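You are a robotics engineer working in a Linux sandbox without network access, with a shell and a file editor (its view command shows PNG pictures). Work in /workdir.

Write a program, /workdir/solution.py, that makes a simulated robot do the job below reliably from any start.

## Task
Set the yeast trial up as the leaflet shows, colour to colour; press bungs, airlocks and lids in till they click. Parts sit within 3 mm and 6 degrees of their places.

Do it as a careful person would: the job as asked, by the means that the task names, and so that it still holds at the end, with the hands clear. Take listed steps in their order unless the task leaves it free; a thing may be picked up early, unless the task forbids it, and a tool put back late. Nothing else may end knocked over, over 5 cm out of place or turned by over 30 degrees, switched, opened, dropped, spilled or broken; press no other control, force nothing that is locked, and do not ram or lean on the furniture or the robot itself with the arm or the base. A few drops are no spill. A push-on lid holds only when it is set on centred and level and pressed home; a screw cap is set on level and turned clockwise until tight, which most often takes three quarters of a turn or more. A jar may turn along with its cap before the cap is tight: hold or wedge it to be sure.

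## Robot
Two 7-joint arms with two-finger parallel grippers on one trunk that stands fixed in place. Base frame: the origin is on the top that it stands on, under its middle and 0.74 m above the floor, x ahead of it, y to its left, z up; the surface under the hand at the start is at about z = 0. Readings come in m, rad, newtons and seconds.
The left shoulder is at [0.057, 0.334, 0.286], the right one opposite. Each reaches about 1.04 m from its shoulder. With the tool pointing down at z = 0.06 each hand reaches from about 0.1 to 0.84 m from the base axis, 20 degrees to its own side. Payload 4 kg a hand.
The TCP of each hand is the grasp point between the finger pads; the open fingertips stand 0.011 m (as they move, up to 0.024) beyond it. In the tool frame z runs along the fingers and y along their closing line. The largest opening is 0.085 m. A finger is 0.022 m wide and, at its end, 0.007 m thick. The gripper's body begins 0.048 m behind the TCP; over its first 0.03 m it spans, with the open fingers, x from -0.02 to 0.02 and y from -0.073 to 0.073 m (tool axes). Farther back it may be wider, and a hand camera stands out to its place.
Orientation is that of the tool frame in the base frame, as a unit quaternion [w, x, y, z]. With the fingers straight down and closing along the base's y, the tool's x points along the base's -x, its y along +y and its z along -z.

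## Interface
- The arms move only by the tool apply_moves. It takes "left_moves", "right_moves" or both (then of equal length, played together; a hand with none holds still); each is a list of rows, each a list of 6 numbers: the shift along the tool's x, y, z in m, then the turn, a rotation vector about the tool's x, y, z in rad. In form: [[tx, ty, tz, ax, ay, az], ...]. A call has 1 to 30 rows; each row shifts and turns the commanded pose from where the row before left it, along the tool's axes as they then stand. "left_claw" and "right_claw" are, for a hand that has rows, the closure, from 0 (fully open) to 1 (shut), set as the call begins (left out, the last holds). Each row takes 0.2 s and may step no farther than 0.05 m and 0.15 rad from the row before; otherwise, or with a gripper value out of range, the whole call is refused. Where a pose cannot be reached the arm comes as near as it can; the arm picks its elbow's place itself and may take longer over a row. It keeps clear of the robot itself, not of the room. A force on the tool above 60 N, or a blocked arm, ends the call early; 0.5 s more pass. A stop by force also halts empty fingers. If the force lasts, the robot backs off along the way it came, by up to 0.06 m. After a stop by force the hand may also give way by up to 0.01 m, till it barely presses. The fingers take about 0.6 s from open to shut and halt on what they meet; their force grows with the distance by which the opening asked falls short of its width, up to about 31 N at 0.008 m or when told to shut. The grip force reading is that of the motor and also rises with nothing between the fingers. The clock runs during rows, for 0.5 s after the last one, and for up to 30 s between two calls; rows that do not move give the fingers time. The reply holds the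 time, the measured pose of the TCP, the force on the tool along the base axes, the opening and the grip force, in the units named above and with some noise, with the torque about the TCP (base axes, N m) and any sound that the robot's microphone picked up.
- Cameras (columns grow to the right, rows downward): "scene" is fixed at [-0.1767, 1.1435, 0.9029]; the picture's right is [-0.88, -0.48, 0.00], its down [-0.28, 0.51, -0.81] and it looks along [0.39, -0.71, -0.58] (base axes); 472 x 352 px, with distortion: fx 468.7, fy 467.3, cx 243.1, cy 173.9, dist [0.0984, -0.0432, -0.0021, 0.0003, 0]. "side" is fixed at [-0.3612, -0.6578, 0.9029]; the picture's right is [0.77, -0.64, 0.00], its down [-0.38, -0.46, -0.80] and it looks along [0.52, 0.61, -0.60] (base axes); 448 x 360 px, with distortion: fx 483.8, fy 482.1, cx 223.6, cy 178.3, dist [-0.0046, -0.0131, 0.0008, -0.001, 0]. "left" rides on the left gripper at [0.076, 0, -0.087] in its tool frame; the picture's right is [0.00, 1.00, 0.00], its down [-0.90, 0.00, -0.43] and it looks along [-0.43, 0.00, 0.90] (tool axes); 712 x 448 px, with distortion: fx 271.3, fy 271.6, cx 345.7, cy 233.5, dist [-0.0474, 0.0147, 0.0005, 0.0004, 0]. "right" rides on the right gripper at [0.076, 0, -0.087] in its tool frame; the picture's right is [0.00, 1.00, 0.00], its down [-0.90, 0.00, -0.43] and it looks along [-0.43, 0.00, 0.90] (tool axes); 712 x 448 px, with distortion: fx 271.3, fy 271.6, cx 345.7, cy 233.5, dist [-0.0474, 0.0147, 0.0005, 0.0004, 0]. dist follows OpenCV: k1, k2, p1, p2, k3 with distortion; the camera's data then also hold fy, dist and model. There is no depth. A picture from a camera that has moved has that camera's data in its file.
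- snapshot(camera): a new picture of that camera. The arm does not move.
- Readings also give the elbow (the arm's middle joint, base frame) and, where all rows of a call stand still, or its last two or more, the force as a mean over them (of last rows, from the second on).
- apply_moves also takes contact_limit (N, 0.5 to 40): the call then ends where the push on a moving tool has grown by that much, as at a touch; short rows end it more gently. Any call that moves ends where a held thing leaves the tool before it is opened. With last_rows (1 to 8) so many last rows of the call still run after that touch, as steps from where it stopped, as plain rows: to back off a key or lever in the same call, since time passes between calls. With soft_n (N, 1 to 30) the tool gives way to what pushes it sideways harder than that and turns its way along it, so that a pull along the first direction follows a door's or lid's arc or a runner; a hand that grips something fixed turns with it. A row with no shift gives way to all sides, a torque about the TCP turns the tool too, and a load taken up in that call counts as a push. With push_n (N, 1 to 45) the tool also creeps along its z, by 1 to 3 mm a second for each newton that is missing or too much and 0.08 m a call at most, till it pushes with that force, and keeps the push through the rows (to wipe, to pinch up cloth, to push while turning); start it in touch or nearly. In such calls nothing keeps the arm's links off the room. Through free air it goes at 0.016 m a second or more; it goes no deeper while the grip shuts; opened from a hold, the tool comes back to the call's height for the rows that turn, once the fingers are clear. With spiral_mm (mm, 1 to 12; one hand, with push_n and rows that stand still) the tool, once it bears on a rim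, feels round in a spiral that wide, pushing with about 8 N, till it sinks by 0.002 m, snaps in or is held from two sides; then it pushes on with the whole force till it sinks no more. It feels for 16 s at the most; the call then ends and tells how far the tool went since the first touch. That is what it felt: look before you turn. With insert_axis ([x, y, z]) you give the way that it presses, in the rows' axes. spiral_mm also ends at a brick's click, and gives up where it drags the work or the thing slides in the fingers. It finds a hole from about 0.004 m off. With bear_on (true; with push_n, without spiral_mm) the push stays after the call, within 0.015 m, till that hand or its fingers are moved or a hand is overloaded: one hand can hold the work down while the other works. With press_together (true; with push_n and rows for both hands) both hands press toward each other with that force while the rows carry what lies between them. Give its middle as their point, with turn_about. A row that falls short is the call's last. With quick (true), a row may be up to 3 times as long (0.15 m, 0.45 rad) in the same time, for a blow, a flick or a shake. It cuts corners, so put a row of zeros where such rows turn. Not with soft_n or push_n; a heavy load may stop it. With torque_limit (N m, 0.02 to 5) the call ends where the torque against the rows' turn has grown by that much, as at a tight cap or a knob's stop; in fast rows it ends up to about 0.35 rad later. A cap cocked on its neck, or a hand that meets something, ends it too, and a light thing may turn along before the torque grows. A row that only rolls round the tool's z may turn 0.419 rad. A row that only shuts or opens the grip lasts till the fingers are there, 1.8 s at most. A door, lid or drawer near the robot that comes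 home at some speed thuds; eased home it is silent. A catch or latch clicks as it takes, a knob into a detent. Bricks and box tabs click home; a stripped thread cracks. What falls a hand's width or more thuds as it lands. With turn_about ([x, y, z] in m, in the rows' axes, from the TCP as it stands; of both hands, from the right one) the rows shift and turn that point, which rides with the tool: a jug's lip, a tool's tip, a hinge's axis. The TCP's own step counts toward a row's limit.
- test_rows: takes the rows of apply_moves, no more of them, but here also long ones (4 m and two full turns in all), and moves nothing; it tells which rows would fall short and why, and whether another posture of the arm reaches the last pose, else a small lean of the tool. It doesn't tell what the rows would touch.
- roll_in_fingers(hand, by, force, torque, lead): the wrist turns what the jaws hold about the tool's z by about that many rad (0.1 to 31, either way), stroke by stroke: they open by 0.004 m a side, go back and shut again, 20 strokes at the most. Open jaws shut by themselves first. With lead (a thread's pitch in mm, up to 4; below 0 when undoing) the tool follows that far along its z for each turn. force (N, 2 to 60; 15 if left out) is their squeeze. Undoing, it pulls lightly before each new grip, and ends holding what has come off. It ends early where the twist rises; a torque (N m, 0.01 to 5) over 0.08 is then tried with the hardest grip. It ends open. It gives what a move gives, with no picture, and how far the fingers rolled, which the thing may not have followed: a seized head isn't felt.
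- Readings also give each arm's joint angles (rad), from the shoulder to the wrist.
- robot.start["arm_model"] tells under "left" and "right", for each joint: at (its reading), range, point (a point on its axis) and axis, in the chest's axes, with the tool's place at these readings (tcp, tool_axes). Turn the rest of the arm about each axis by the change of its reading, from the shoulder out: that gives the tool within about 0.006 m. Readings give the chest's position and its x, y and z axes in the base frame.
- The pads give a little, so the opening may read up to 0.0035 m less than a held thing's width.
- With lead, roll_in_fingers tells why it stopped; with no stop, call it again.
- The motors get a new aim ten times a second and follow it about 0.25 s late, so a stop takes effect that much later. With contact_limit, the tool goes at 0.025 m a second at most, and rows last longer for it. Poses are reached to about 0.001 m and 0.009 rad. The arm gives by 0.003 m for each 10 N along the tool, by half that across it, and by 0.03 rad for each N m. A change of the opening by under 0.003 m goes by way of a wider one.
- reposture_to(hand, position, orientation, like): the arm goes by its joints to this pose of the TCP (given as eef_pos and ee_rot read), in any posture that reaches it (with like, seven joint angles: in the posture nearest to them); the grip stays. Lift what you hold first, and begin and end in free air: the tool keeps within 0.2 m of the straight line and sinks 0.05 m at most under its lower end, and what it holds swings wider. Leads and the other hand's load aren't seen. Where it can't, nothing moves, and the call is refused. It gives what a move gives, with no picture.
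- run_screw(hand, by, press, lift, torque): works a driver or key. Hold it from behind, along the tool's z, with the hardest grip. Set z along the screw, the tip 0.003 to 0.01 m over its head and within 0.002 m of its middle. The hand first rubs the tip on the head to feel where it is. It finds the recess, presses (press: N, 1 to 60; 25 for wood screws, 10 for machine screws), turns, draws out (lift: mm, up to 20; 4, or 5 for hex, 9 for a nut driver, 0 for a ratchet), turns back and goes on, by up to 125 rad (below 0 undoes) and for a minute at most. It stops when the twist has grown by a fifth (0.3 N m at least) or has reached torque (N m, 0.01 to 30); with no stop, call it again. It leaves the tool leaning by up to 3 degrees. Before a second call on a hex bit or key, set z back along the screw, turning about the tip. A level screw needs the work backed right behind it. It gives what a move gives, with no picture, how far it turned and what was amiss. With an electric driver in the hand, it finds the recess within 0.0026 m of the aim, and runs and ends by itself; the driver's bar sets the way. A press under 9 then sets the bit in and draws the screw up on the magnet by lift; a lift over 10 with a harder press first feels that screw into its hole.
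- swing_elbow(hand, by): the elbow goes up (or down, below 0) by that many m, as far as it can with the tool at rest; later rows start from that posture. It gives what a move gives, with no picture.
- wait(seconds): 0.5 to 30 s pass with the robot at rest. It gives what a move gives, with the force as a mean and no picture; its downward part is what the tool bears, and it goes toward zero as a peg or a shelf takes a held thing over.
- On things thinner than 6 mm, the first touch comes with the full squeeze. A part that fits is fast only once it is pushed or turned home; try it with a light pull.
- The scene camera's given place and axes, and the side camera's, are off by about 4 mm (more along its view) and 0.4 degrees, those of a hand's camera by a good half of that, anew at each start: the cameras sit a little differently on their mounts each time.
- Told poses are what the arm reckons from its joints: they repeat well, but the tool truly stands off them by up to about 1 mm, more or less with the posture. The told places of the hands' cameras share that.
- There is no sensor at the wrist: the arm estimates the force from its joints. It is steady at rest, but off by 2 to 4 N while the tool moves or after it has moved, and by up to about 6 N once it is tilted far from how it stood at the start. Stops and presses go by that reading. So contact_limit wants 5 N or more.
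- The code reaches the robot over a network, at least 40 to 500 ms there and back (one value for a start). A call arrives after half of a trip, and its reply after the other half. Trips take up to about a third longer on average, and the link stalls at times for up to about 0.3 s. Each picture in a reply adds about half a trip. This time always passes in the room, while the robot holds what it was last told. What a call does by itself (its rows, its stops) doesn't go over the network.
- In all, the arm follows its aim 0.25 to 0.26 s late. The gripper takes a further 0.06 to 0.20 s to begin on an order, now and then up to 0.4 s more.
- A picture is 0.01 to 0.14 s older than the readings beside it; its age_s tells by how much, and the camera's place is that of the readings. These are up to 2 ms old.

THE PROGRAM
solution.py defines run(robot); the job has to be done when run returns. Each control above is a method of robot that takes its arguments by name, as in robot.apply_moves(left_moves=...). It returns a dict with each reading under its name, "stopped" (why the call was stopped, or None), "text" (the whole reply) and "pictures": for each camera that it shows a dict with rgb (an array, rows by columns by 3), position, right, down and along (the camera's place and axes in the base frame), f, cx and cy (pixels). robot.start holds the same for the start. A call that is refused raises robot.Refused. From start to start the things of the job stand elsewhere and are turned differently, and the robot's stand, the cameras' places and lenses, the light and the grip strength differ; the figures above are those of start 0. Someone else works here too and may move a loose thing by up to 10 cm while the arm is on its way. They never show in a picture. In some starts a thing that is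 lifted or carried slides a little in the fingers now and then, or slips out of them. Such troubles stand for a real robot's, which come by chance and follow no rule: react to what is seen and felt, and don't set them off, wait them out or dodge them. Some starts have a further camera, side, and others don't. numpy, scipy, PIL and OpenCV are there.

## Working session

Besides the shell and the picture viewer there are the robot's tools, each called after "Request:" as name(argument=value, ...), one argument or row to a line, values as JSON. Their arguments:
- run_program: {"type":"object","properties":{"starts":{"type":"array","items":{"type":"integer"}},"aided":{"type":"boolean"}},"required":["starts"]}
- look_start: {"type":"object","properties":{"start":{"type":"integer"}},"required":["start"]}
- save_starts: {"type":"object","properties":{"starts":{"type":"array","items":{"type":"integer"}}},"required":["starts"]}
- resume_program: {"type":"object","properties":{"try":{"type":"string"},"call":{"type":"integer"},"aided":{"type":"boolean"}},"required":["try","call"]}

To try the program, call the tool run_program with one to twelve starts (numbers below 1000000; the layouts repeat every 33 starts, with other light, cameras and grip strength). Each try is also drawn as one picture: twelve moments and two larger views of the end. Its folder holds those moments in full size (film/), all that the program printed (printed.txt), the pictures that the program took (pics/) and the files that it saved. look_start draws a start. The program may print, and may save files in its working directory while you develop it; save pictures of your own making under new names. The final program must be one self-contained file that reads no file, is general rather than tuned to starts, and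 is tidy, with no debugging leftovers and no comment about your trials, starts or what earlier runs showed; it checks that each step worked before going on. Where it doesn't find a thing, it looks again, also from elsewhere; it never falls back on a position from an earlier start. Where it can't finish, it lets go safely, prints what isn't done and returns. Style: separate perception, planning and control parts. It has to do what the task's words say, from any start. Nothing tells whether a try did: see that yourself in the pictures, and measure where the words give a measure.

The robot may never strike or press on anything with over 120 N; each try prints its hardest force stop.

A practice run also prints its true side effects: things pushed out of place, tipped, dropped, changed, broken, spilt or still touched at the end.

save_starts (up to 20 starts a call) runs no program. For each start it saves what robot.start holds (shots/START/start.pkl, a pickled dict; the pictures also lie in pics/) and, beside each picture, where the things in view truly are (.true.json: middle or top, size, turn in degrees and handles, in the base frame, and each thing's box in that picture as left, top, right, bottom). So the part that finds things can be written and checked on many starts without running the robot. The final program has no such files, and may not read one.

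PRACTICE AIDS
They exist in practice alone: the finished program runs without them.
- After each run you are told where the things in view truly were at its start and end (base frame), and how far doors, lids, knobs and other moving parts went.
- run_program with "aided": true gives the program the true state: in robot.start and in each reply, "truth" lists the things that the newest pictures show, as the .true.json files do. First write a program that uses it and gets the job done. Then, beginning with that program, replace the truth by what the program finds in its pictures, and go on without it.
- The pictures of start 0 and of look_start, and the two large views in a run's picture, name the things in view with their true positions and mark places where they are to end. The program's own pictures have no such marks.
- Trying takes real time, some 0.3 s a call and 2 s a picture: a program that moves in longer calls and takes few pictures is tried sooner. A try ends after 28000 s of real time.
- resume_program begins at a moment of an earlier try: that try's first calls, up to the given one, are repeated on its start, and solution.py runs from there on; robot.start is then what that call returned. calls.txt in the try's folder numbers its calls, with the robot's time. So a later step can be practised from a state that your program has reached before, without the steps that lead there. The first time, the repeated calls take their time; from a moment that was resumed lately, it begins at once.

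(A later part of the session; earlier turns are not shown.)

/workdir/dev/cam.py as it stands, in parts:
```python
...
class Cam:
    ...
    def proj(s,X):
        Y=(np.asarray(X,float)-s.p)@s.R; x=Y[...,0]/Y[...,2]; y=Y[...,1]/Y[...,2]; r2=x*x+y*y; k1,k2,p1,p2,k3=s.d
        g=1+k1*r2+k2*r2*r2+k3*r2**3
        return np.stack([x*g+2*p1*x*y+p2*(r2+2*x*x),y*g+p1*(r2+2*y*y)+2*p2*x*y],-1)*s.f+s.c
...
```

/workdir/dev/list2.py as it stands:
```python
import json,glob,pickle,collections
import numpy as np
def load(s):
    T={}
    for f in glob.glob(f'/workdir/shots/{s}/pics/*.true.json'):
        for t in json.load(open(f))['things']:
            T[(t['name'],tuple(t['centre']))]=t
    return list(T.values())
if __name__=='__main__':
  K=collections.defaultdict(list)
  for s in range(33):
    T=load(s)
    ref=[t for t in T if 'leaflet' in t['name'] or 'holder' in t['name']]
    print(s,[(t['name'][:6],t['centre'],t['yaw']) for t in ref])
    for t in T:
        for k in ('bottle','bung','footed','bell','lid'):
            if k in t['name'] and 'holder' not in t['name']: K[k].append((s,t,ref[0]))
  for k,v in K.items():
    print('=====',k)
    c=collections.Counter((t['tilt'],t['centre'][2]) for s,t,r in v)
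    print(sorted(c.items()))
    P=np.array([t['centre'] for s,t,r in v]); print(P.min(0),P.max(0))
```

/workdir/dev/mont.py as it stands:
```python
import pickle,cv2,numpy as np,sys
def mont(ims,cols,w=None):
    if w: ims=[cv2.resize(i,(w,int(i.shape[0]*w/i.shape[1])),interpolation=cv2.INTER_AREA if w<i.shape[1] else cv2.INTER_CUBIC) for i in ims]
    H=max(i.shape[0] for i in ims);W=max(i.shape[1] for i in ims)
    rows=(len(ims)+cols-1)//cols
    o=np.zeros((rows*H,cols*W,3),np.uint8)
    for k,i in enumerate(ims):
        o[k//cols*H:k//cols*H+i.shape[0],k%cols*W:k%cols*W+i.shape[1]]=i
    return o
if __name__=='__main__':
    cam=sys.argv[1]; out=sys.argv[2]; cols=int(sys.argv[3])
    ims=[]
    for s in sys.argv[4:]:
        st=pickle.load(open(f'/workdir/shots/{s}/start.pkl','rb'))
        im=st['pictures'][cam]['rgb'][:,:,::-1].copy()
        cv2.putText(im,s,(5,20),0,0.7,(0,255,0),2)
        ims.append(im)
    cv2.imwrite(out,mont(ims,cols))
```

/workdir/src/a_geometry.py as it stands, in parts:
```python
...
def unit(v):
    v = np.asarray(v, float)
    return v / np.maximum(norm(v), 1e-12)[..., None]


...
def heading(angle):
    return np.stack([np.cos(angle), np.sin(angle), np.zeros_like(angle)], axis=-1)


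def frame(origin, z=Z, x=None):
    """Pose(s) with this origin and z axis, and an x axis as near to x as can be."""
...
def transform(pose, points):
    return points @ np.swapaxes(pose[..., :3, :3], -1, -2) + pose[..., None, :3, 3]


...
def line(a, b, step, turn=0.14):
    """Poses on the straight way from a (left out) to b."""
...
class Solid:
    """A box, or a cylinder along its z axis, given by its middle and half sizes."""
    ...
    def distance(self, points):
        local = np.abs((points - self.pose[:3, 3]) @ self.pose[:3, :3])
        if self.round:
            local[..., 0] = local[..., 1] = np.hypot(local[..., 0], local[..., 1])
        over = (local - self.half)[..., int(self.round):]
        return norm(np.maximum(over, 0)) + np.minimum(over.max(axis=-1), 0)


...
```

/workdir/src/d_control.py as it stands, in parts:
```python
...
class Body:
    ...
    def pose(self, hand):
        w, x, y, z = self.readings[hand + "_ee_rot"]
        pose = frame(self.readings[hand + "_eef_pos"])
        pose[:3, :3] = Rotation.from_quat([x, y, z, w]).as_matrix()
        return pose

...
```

View /workdir/dev/a.png

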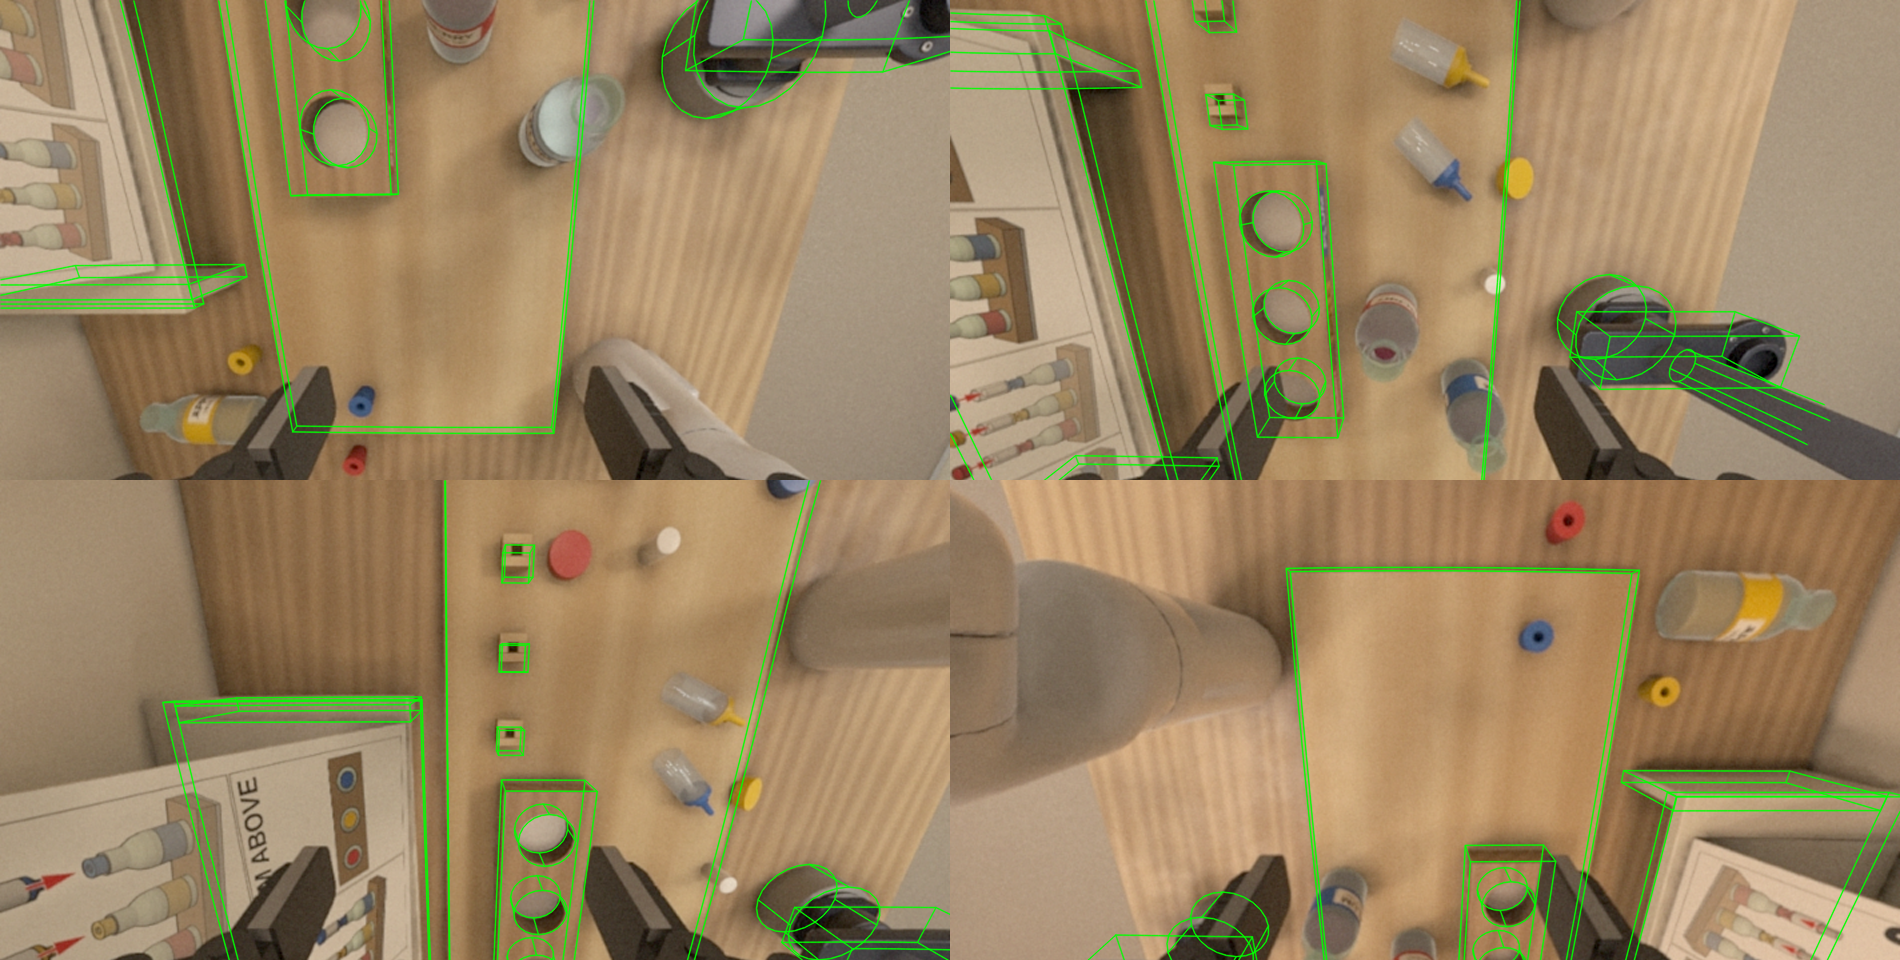

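View /workdir/dev/b.png

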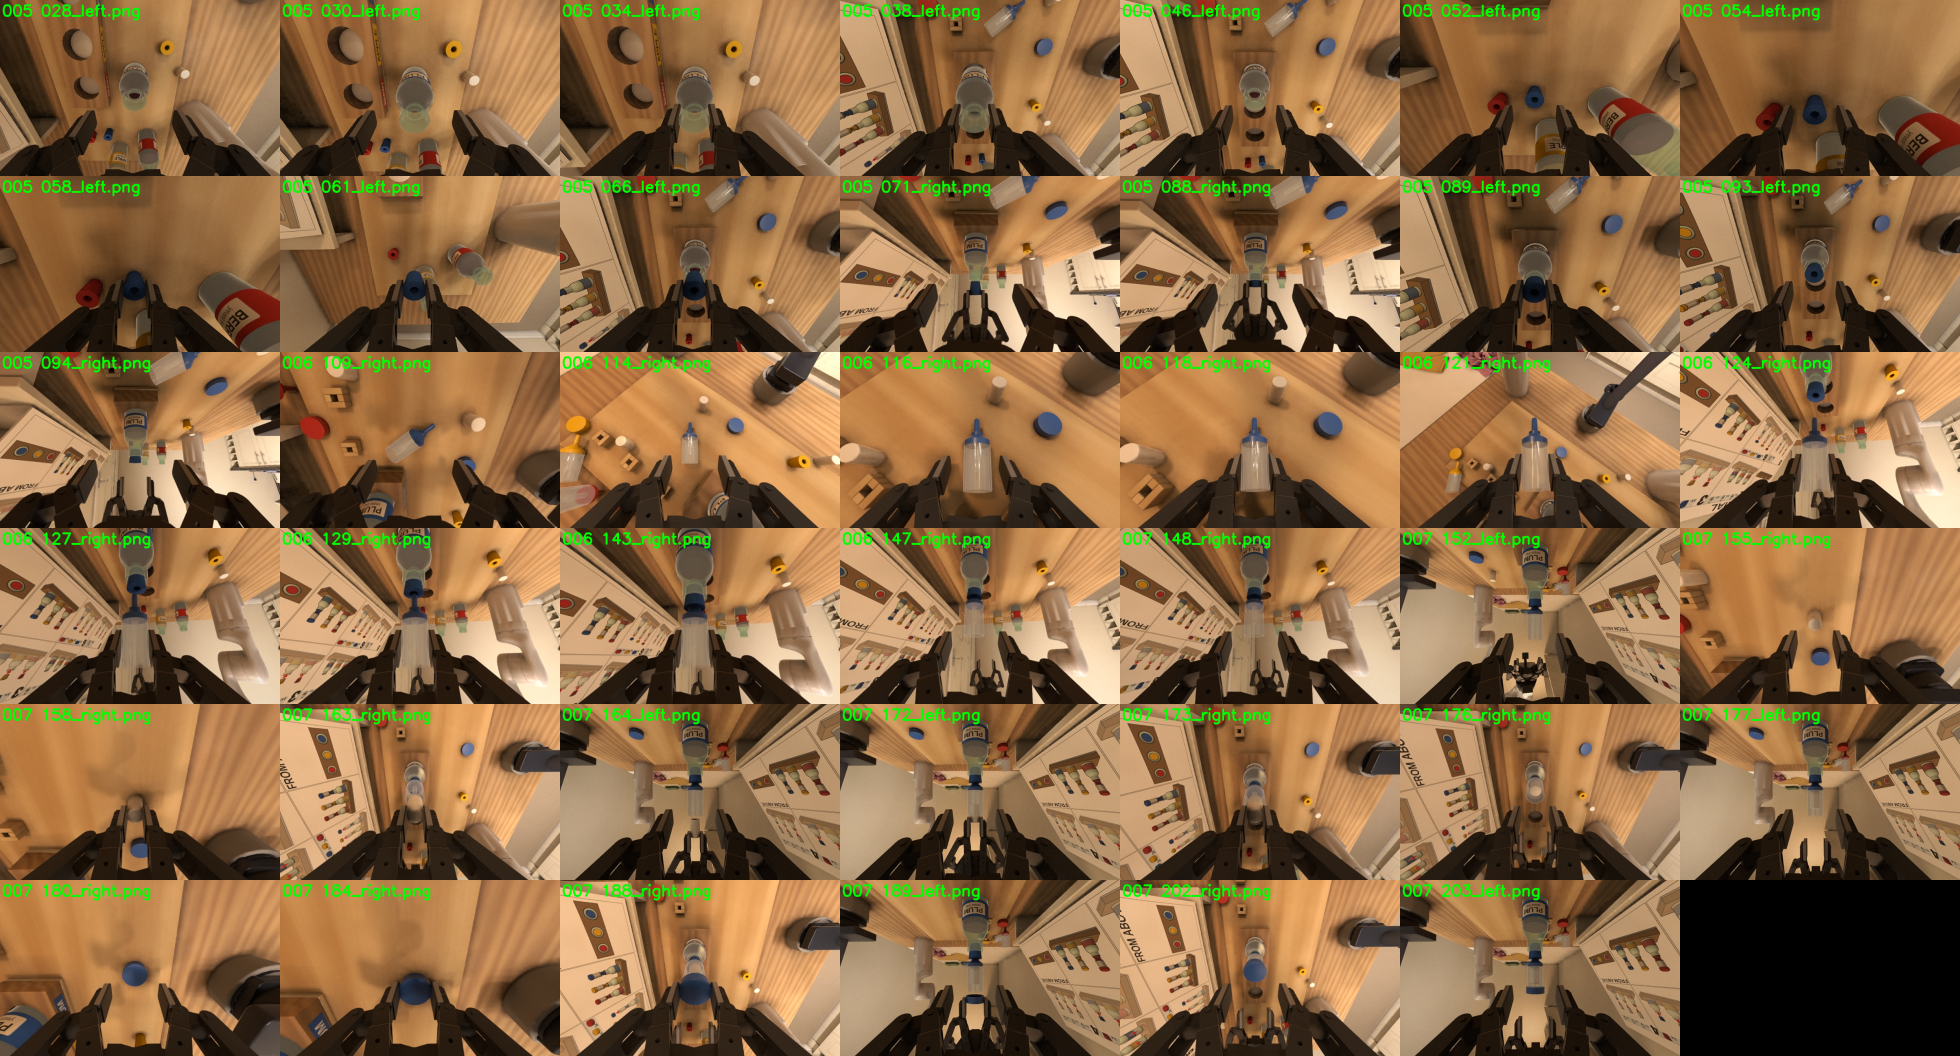

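```bash
cd /workdir; python3 - <<'E'
import sys,cv2,glob,numpy as np; sys.path.insert(0,'/workdir/dev')
from mont import mont
ims=[]
for r,n,y0 in(('005','034_left',110),('005','066_left',110),('006','127_right',60),('007','163_right',100),('007','178_right',100),('007','188_right',100),('006','116_right',140),('007','189_left',10),('007','155_right',160),('007','184_right',160)):
    im=cv2.imread(f'runs/{r}_start6/pics/{n}.png')[y0:y0+240,346-60:346+60]
    ims.append(cv2.resize((255*(im/255.)**.7).astype(np.uint8),None,fx=3.2,fy=3.2,interpolation=cv2.INTER_CUBIC))
cv2.imwrite('/workdir/dev/a.png',mont(ims,5))
E
```

```text
[ WARN:0@0.069] global loadsave.cpp:275 findDecoder imread_('runs/007_start6/pics/178_right.png'): can't open/read file: check file path/integrity
Traceback (most recent call last):
  File "<stdin>", line 5, in <module>
TypeError: 'NoneType' object is not subscriptable
```

View /workdir/dev/a.png

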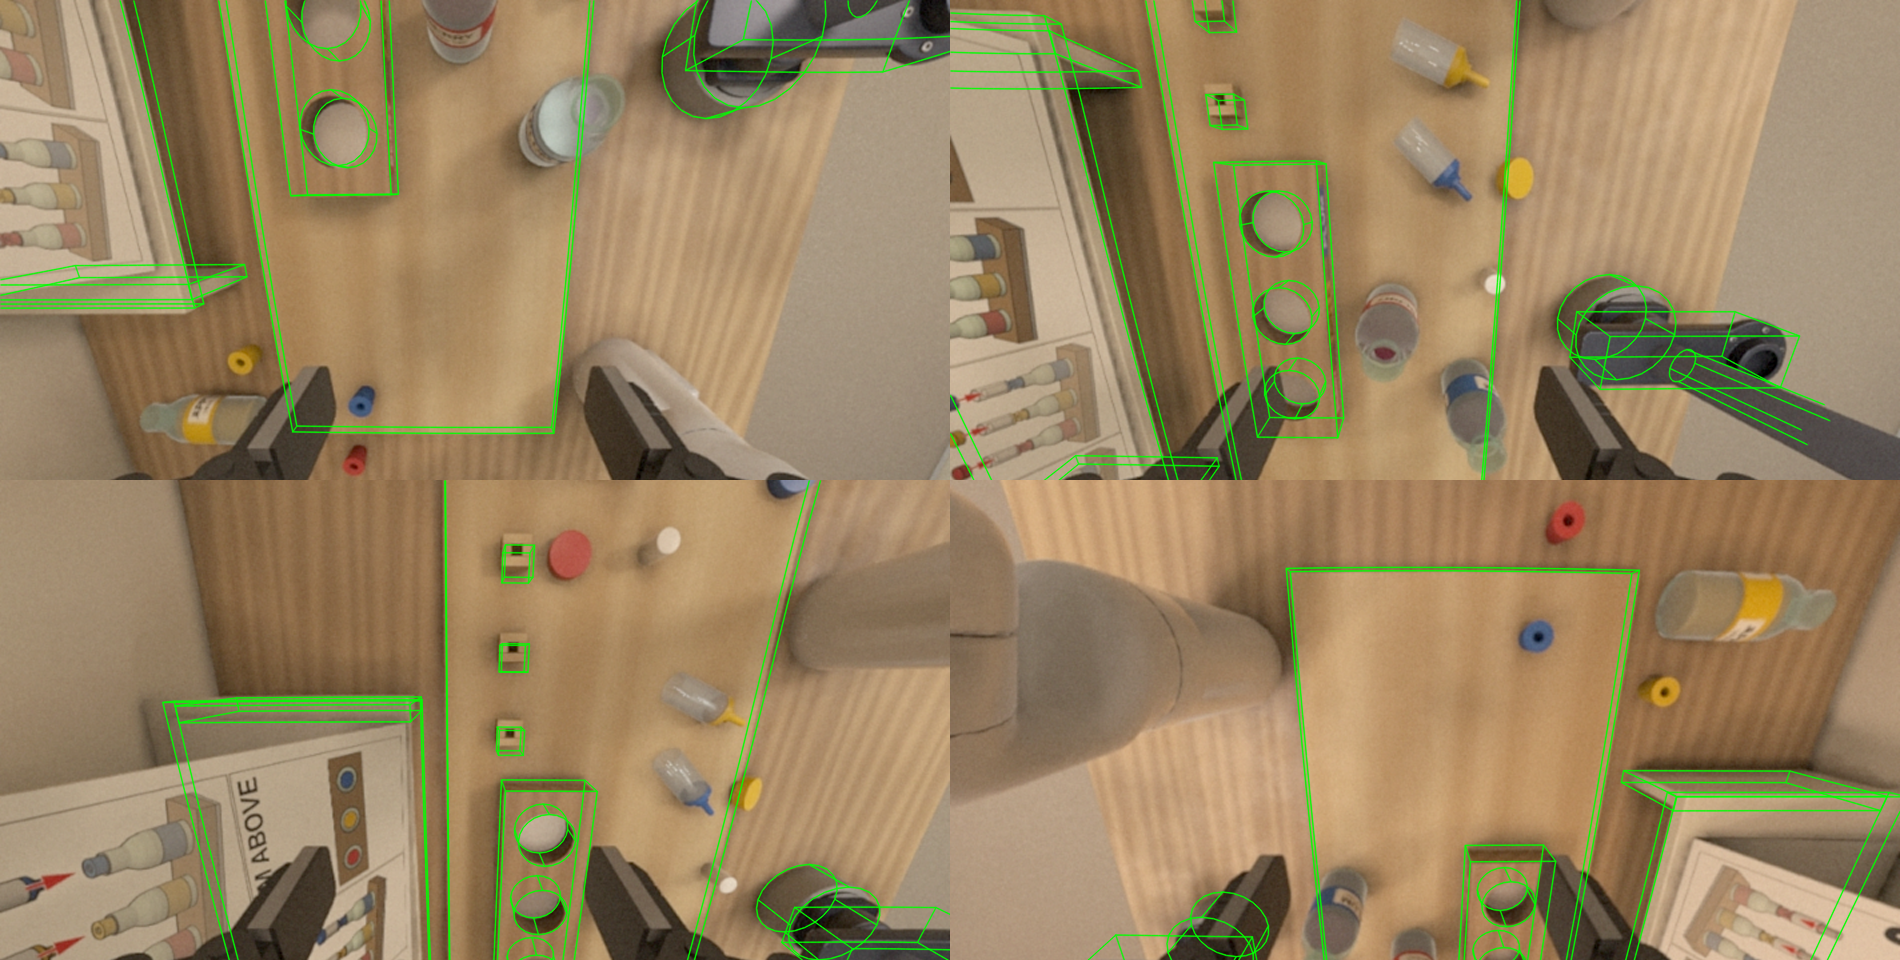

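```bash
cd /workdir; python3 - <<'E'
import sys,cv2,glob,numpy as np; sys.path.insert(0,'/workdir/dev')
from mont import mont
ims=[]
for r,n,y0 in(('005','034_left',110),('005','066_left',110),('006','127_right',60),('007','163_right',100),('007','176_right',100),('007','188_right',100),('006','116_right',140),('007','189_left',10),('007','155_right',160),('007','184_right',160)):
    im=cv2.imread(f'runs/{r}_start6/pics/{n}.png')[y0:y0+240,346-60:346+60]
    ims.append(cv2.resize((255*(im/255.)**.7).astype(np.uint8),None,fx=3,fy=3,interpolation=cv2.INTER_CUBIC))
cv2.imwrite('/workdir/dev/c.png',mont(ims,5))
E
ls dev/c.png
```

```text
dev/c.png
```

View /workdir/dev/c.png

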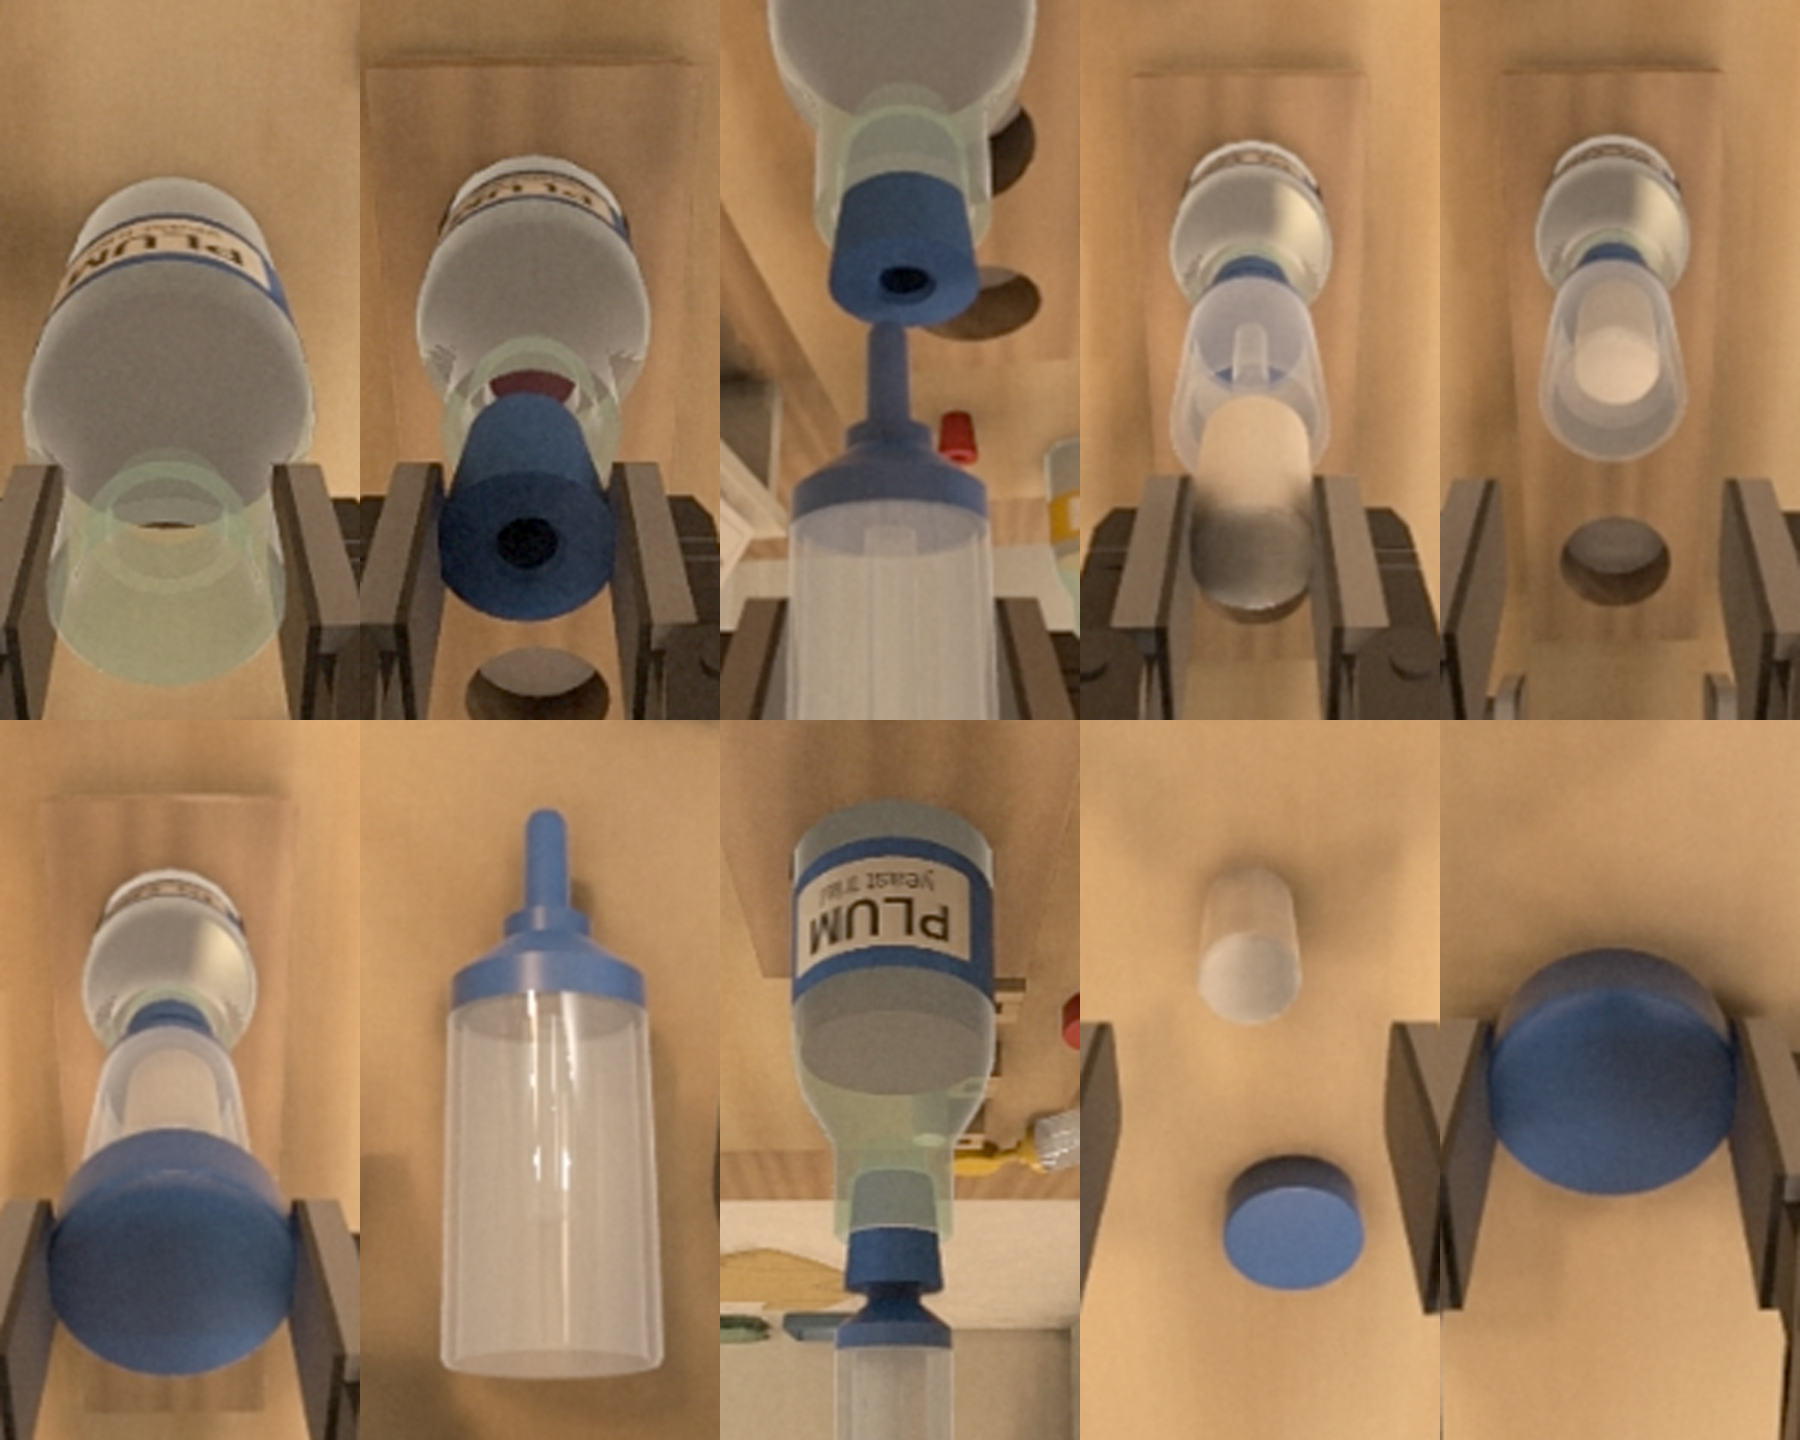

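```bash
cd /workdir/src && cat > a2_model.py <<'E'
# =============================================================================
# The parts and the workplace
# =============================================================================

COLOURS = ("red", "yellow", "blue")
STEPS = ("bottle", "bung", "airlock", "bell", "lid")


class Shape:
    """A body of revolution.  The profile runs from the foot to the top as (height, radius,
    surface of the next stretch) in mm; a surface is "tint", "label" or "clear"."""

    def __init__(self, profile, blocks, seat, depth):
        self.heights, self.radii = np.array([row[:2] for row in profile], float).T / 1000
        self.surfaces = np.array([row[2] for row in profile[:-1]])
        self.length, self.radius = self.heights[-1], self.radii.max()
        self.blocks = np.array(blocks) / 1000    # cylinders around it: from, to, radius
        self.seat = seat / 1000                  # its foot over the bottle's, once it is home
        self.depth = depth / 1000                # how far it goes into what carries it
        self.normals = unit(np.stack([np.diff(self.heights), -np.diff(self.radii)], axis=1))

    def solids(self, pose):
        return [Solid.rod(*transform(pose, np.outer([low, high], Z)), radius)
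                for low, high, radius in self.blocks]

    def spheres(self):
        """Points around its outside, as spheres of no size."""
        ring = heading(np.arange(8) * np.pi / 4)
        points = np.vstack([radius * ring + height * Z for low, high, radius in self.blocks
                            for height in np.linspace(low, high, 2 + int((high - low) / 0.025))])
        return np.hstack([points, np.zeros((len(points), 1))])


SHAPES = {
    "bottle": Shape([(0, 0, "clear"), (0, 28, "clear"), (46, 28, "label"), (78, 28, "clear"),
                     (92, 28, "clear"), (114, 16.2, "clear"), (135, 16.2, "clear"), (135, 0, "")],
                    blocks=[(0, 97, 28), (97, 107, 24), (107, 135, 17)], seat=0, depth=30),
    "bung": Shape([(0, 0, "tint"), (0, 10.5, "tint"), (30, 13.5, "tint"), (30, 0, "")],
                  blocks=[(0, 30, 13.5)], seat=119, depth=16),
    "airlock": Shape([(0, 0, "tint"), (0, 4, "tint"), (20, 4, "tint"), (20, 7.5, "tint"),
                      (24, 7.5, "tint"), (31, 16, "tint"), (38, 16, "clear"), (88, 16, "clear"),
                      (88, 0, "")],
                     blocks=[(0, 20, 4), (20, 27, 10), (27, 88, 16)], seat=129, depth=20),
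    "bell": Shape([(0, 0, "clear"), (0, 10, "clear"), (36, 10, "clear"), (36, 0, "")],
                  blocks=[(0, 36, 10)], seat=166, depth=22),
    "lid": Shape([(0, 0, "tint"), (0, 19, "tint"), (12, 19, "tint"), (13, 18, "tint"), (13, 0, "")],
                 blocks=[(0, 13, 19)], seat=207, depth=10),
}


@dataclass(eq=False)
class Part:
    kind: str
    colour: str
    pose: np.ndarray
    placed: bool = False
    views: list = field(default_factory=list)    # pictures that show it where it now is

    @property
    def shape(self):
        return SHAPES[self.kind]

    @property
    def axis(self):
        return self.pose[:3, 2]

    @property
    def middle(self):
        return self.pose[:3, 3] + self.axis * self.shape.length / 2

    def solids(self):
        return self.shape.solids(self.pose)


class Bench:
    """The fixed furniture, in the frame of the bottle holder: x away from the robot."""

    BOARD_TOP, HOLE_FLOOR, HOLDER_TOP = 0.012, 0.020, 0.050
    HOLE_PITCH, HOLE_RADIUS = 0.09, 0.0295
    BOARD = (-0.225, -0.43, -0.05), (0.105, 0.43, BOARD_TOP)
    TABLE = (-0.47, -0.6, -0.05), (0.33, 0.6, 0.0)

    def __init__(self, pose):
        self.pose = pose
        self.ground = Solid.box(pose, (-1, -1.5, -0.2), (0.4, 1.5, 0.0))
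        self.board = Solid.box(pose, *self.BOARD)
        self.table = Solid.box(pose, *self.TABLE)
        self.holder = Solid.box(pose, (-0.046, -0.145, 0), (0.046, 0.145, self.HOLDER_TOP))
        self.sockets = [Solid.box(pose, (0.027, y - 0.013, 0), (0.053, y + 0.013, 0.035))
                        for y in (-0.2, -0.28, -0.36)]
        leaflet = pose @ frame([0.122, 0, 0.1], [0.193, 0, 0.265], X)
        self.stand = [Solid.box(pose, (0.121, -0.237, 0.087), (0.33, 0.237, 0.104)),
                      Solid.box(pose, (0.132, 0.217, 0), (0.33, 0.233, 0.09)),
                      Solid.box(pose, (0.132, -0.233, 0), (0.33, -0.217, 0.09)),
                      Solid.box(leaflet, (-0.006, -0.237, 0.005), (0.025, 0.237, 0.345))]
        self.wall = Solid.box(pose, (0.32, -1.5, 0), (0.6, 1.5, 1.5))

    def solids(self):
        return [self.ground, self.board, self.holder, self.wall, *self.sockets, *self.stand]

    def hole(self, index):
        """Pose of a bottle that stands in a hole; they count from the left."""
        return self.pose @ frame([0, (1 - index) * self.HOLE_PITCH, self.HOLE_FLOOR])

    def height(self, points):
        """Height of the table, or the board on it, under these points."""
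        return np.where(self.board.distance(points * [1, 1, 0]) < 0, self.BOARD_TOP, 0.0)


CAMERA_POST = [Solid.rod([0, 0, 0], [0, 0, 0.055], 0.054),
               Solid.box(np.eye(4), (-0.115, -0.03, 0.05), (0.058, 0.03, 0.12)),
               Solid.rod([-0.01, 0, 0.12], [-0.2, 0, 0.75], 0.03)]


E
cd /workdir; cat > dev/common.py <<'E'
import sys,pickle,glob,json,time,os
sys.path.insert(0,'/workdir/dev')
import numpy as np,cv2
from mont import mont
np.set_printoptions(precision=4,suppress=True,linewidth=160)
def source(*pre):
    return ''.join(open(f).read() for f in sorted(glob.glob('/workdir/src/*.py'),key=lambda f:f.replace('_','0',1) if f.split('/')[-1][1]=='_' else f) if not pre or os.path.basename(f).startswith(pre))
def kind_of(n):
    if 'holder' in n or 'leaflet' in n: return None
    for k,w in(('bottle','bottle'),('bung','bung'),('airlock','footed'),('bell','bell'),('lid','lid')):
        if w in n: return k
def colour_of(n): return next((c for c in('red','yellow','blue') if n.startswith(c)),None)
def true_axes(t):
    a=np.radians(t['yaw']+90); b=np.radians(t['tilt']); u=np.array([np.cos(a),np.sin(a),0])
    return [s*u*np.sin(b)+np.array([0,0,np.cos(b)]) for s in(1,-1)]
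def holder_xy(s):
    from list2 import load
    T=load(s%33); h=[t for t in T if 'holder' in t['name']]
    if h: return np.array(h[0]['centre'][:2])
    c=[t for t in T if 'leaflet' in t['name']][0]['centre']
    return np.array([round((c[0]-.235)/.05)*.05,round((c[1]-.03)/.05)*.05+.03])
E
cat > dev/t3.py <<'E'
from common import *
exec(source('a'))
from cam import Cam
from list2 import load
print([(s,*holder_xy(s).round(2).tolist()) for s in range(33)])
D={}
rng=np.random.default_rng(0)
for s in range(33):
    st=pickle.load(open(f'shots/{s}/start.pkl','rb')); T=load(s); B=Bench(frame([*holder_xy(s),0]))
    for h in HANDS:
        c=Cam(st['pictures'][h]); L=np.log(cv2.GaussianBlur(c.rgb.astype(np.float32),(0,0),.8)+6)
        F=np.dstack([L[...,0]-L[...,1],L[...,1]-L[...,2],L[...,1]])
        def look(P):
            u=c.proj(P); ok=(u[:,0]>2)&(u[:,0]<709)&(u[:,1]>2)&(u[:,1]<265)&(((P-c.p)@c.R)[:,2]>.1); u=u[ok].round().astype(int); return F[u[:,1],u[:,0]]
        W=look(transform(B.pose,rng.uniform([-.22,-.42,.012],[.1,.42,.012],(3000,3))))
        if len(W)<100: continue
        w=np.median(W,axis=0)
        D.setdefault('w',[]).append(w[None]); D.setdefault('board',[]).append((W-w)[:150])
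        D.setdefault('table',[]).append((look(transform(B.pose,np.r_[rng.uniform([-.1,.44,0],[.3,.59,0],(100,3)),rng.uniform([-.1,-.44,0],[.3,-.59,0],(100,3)),rng.uniform([-.28,-.44,0],[-.23,.44,0],(100,3))]))-w))
        D.setdefault('finger',[]).append(F[380:400:4,180:200:4].reshape(-1,3)-w)
        for t in T:
            k=kind_of(t['name'])
            if k in('bung','lid'): P=np.array(t['centre'])+rng.uniform(-1,1,(25,3))*.006; key=colour_of(t['name'])
            elif k=='bell': P=np.array(t['centre'])+rng.uniform(-1,1,(25,3))*[.004,.004,.012 if t['tilt']<40 else .003]; key=k
            elif k=='airlock': P=np.array(t['centre'])+rng.uniform(-1,1,(25,3))*.005; key=k+('up' if t['tilt']<40 else '')
            elif k=='bottle' and t['tilt']<40: P=np.array(t['centre'])+rng.uniform(-1,1,(25,3))*[.009,.009,.06]; key=k
            else: continue
            D.setdefault(key,[]).append(look(P)-w)
im=np.full((900,1500,3),255,np.uint8)
col=dict(board=(90,160,200),table=(20,70,120),red=(0,0,255),yellow=(0,210,230),blue=(255,0,0),bell=(255,0,255),airlock=(0,200,0),airlockup=(200,200,0),bottle=(130,130,130),finger=(0,0,0))
for k in ('board','table','finger','bottle','red','yellow','blue','airlock','airlockup','bell'):
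    A=np.vstack(D[k]); print(k,len(A),np.percentile(A,[5,50,95],axis=0).T.round(2).tolist())
    for a,b,_ in A: cv2.circle(im,(int(600+a*500),int(480-b*330)),1,col[k],-1)
for g in np.arange(-1,1.6,.25): cv2.line(im,(int(600+g*500),0),(int(600+g*500),900),(220,220,220)); cv2.line(im,(0,int(480-g*330)),(1500,int(480-g*330)),(220,220,220)); cv2.putText(im,str(g),(int(600+g*500),890),0,.4,0); cv2.putText(im,str(g),(0,int(480-g*330)),0,.4,0)
print(np.percentile(np.vstack(D['w']),[0,50,100],axis=0))
cv2.imwrite('dev/a.png',im)
E
python3 dev/t3.py
```

```text
[(0, 0.4, 0.13), (1, 0.35, -0.12), (2, 0.4, -0.17), (3, 0.35, -0.02), (4, 0.4, 0.03), (5, 0.4, 0.13), (6, 0.35, 0.13), (7, 0.4, 0.18), (8, 0.4, 0.03), (9, 0.35, -0.02), (10, 0.4, 0.08), (11, 0.4, -0.07), (12, 0.4, 0.03), (13, 0.4, 0.08), (14, 0.4, 0.03), (15, 0.4, 0.03), (16, 0.4, 0.03), (17, 0.35, -0.12), (18, 0.4, 0.03), (19, 0.4, 0.03), (20, 0.4, 0.18), (21, 0.35, 0.08), (22, 0.4, 0.03), (23, 0.4, 0.18), (24, 0.4, 0.08), (25, 0.35, 0.13), (26, 0.35, 0.18), (27, 0.4, 0.13), (28, 0.35, 0.08), (29, 0.35, 0.03), (30, 0.35, 0.13), (31, 0.4, 0.08), (32, 0.35, 0.18)]Traceback (most recent call last):
  File "/workdir/dev/t3.py", line 19, in <module>
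    D.setdefault('table',[]).append((look(transform(B.pose,np.r_[rng.uniform([-.1,.44,0],[.3,.59,0],(100,3)),rng.uniform([-.1,-.44,0],[.3,-.59,0],(100,3)),rng.uniform([-.28,-.44,0],[-.23,.44,0],(100,3))]))-w))
                                                                                                             ~~~~~~~~~~~^^^^^^^^^^^^^^^^^^^^^^^^^^^^^^^^^^
  File "numpy/random/_generator.pyx", line 1112, in numpy.random._generator.Generator.uniform
  File "numpy/random/_common.pyx", line 619, in numpy.random._common.cont
  File "numpy/random/_common.pyx", line 524, in numpy.random._common.cont_broadcast_2
  File "numpy/random/_common.pyx", line 387, in numpy.random._common.check_array_constraint
ValueError: high - low < 0
```

View /workdir/dev/a.png

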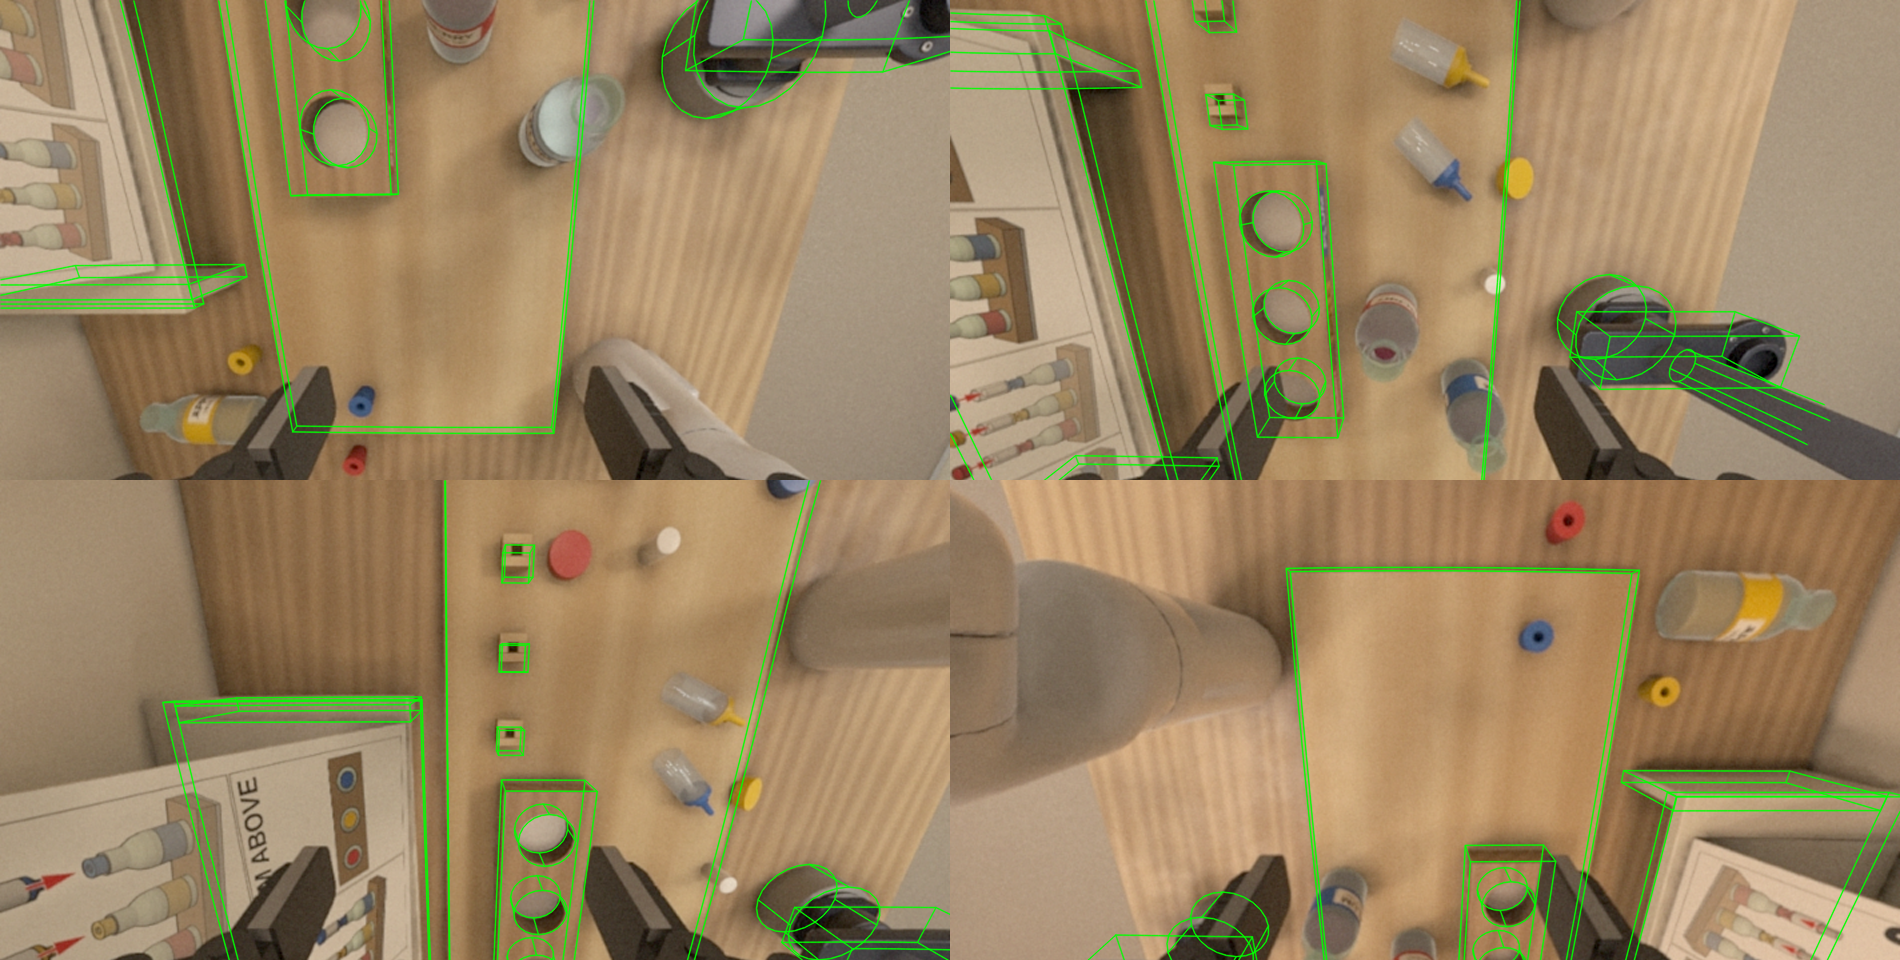

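```bash
cd /workdir; rm -f dev/[abc].png; sed -i 's/rng.uniform(\[-.1,-.44,0\],\[.3,-.59,0\]/rng.uniform([-.1,-.59,0],[.3,-.44,0]/; /^print(\[(s/d' dev/t3.py; python3 dev/t3.py
```

```text
board 9900 [[-0.13, -0.0, 0.07], [-0.25, -0.0, 0.09], [-0.58, 0.0, 0.32]]
table 5816 [[-0.1, 0.05, 0.09], [-0.13, 0.03, 0.08], [-0.51, -0.22, 0.04]]
finger 1650 [[-0.17, -0.13, -0.1], [-0.29, -0.25, -0.2], [-1.18, -0.99, -0.8]]
bottle 2061 [[-0.32, -0.14, 0.16], [-0.54, -0.26, 0.27], [-0.87, -0.15, 0.2]]
red 1981 [[0.47, 0.89, 1.18], [-0.37, -0.21, -0.0], [-2.17, -1.03, -0.25]]
yellow 1930 [[-0.01, 0.06, 0.21], [0.37, 1.02, 1.52], [-0.95, 0.1, 0.42]]
blue 1814 [[-0.68, -0.58, -0.34], [-0.93, -0.82, -0.68], [-1.45, -0.52, 0.01]]
airlock 1819 [[-0.45, -0.18, 0.07], [-0.73, -0.31, -0.12], [-0.58, 0.18, 0.42]]
airlockup 314 [[-0.23, -0.11, 0.01], [-0.41, -0.24, -0.06], [-0.22, -0.02, 0.13]]
bell 2310 [[-0.18, -0.13, -0.05], [-0.31, -0.23, -0.13], [-0.34, 0.11, 0.61]]
[[0.2528 0.4051 4.358 ]
 [0.3298 0.4837 4.6407]
 [0.4234 0.5689 4.9885]]
```

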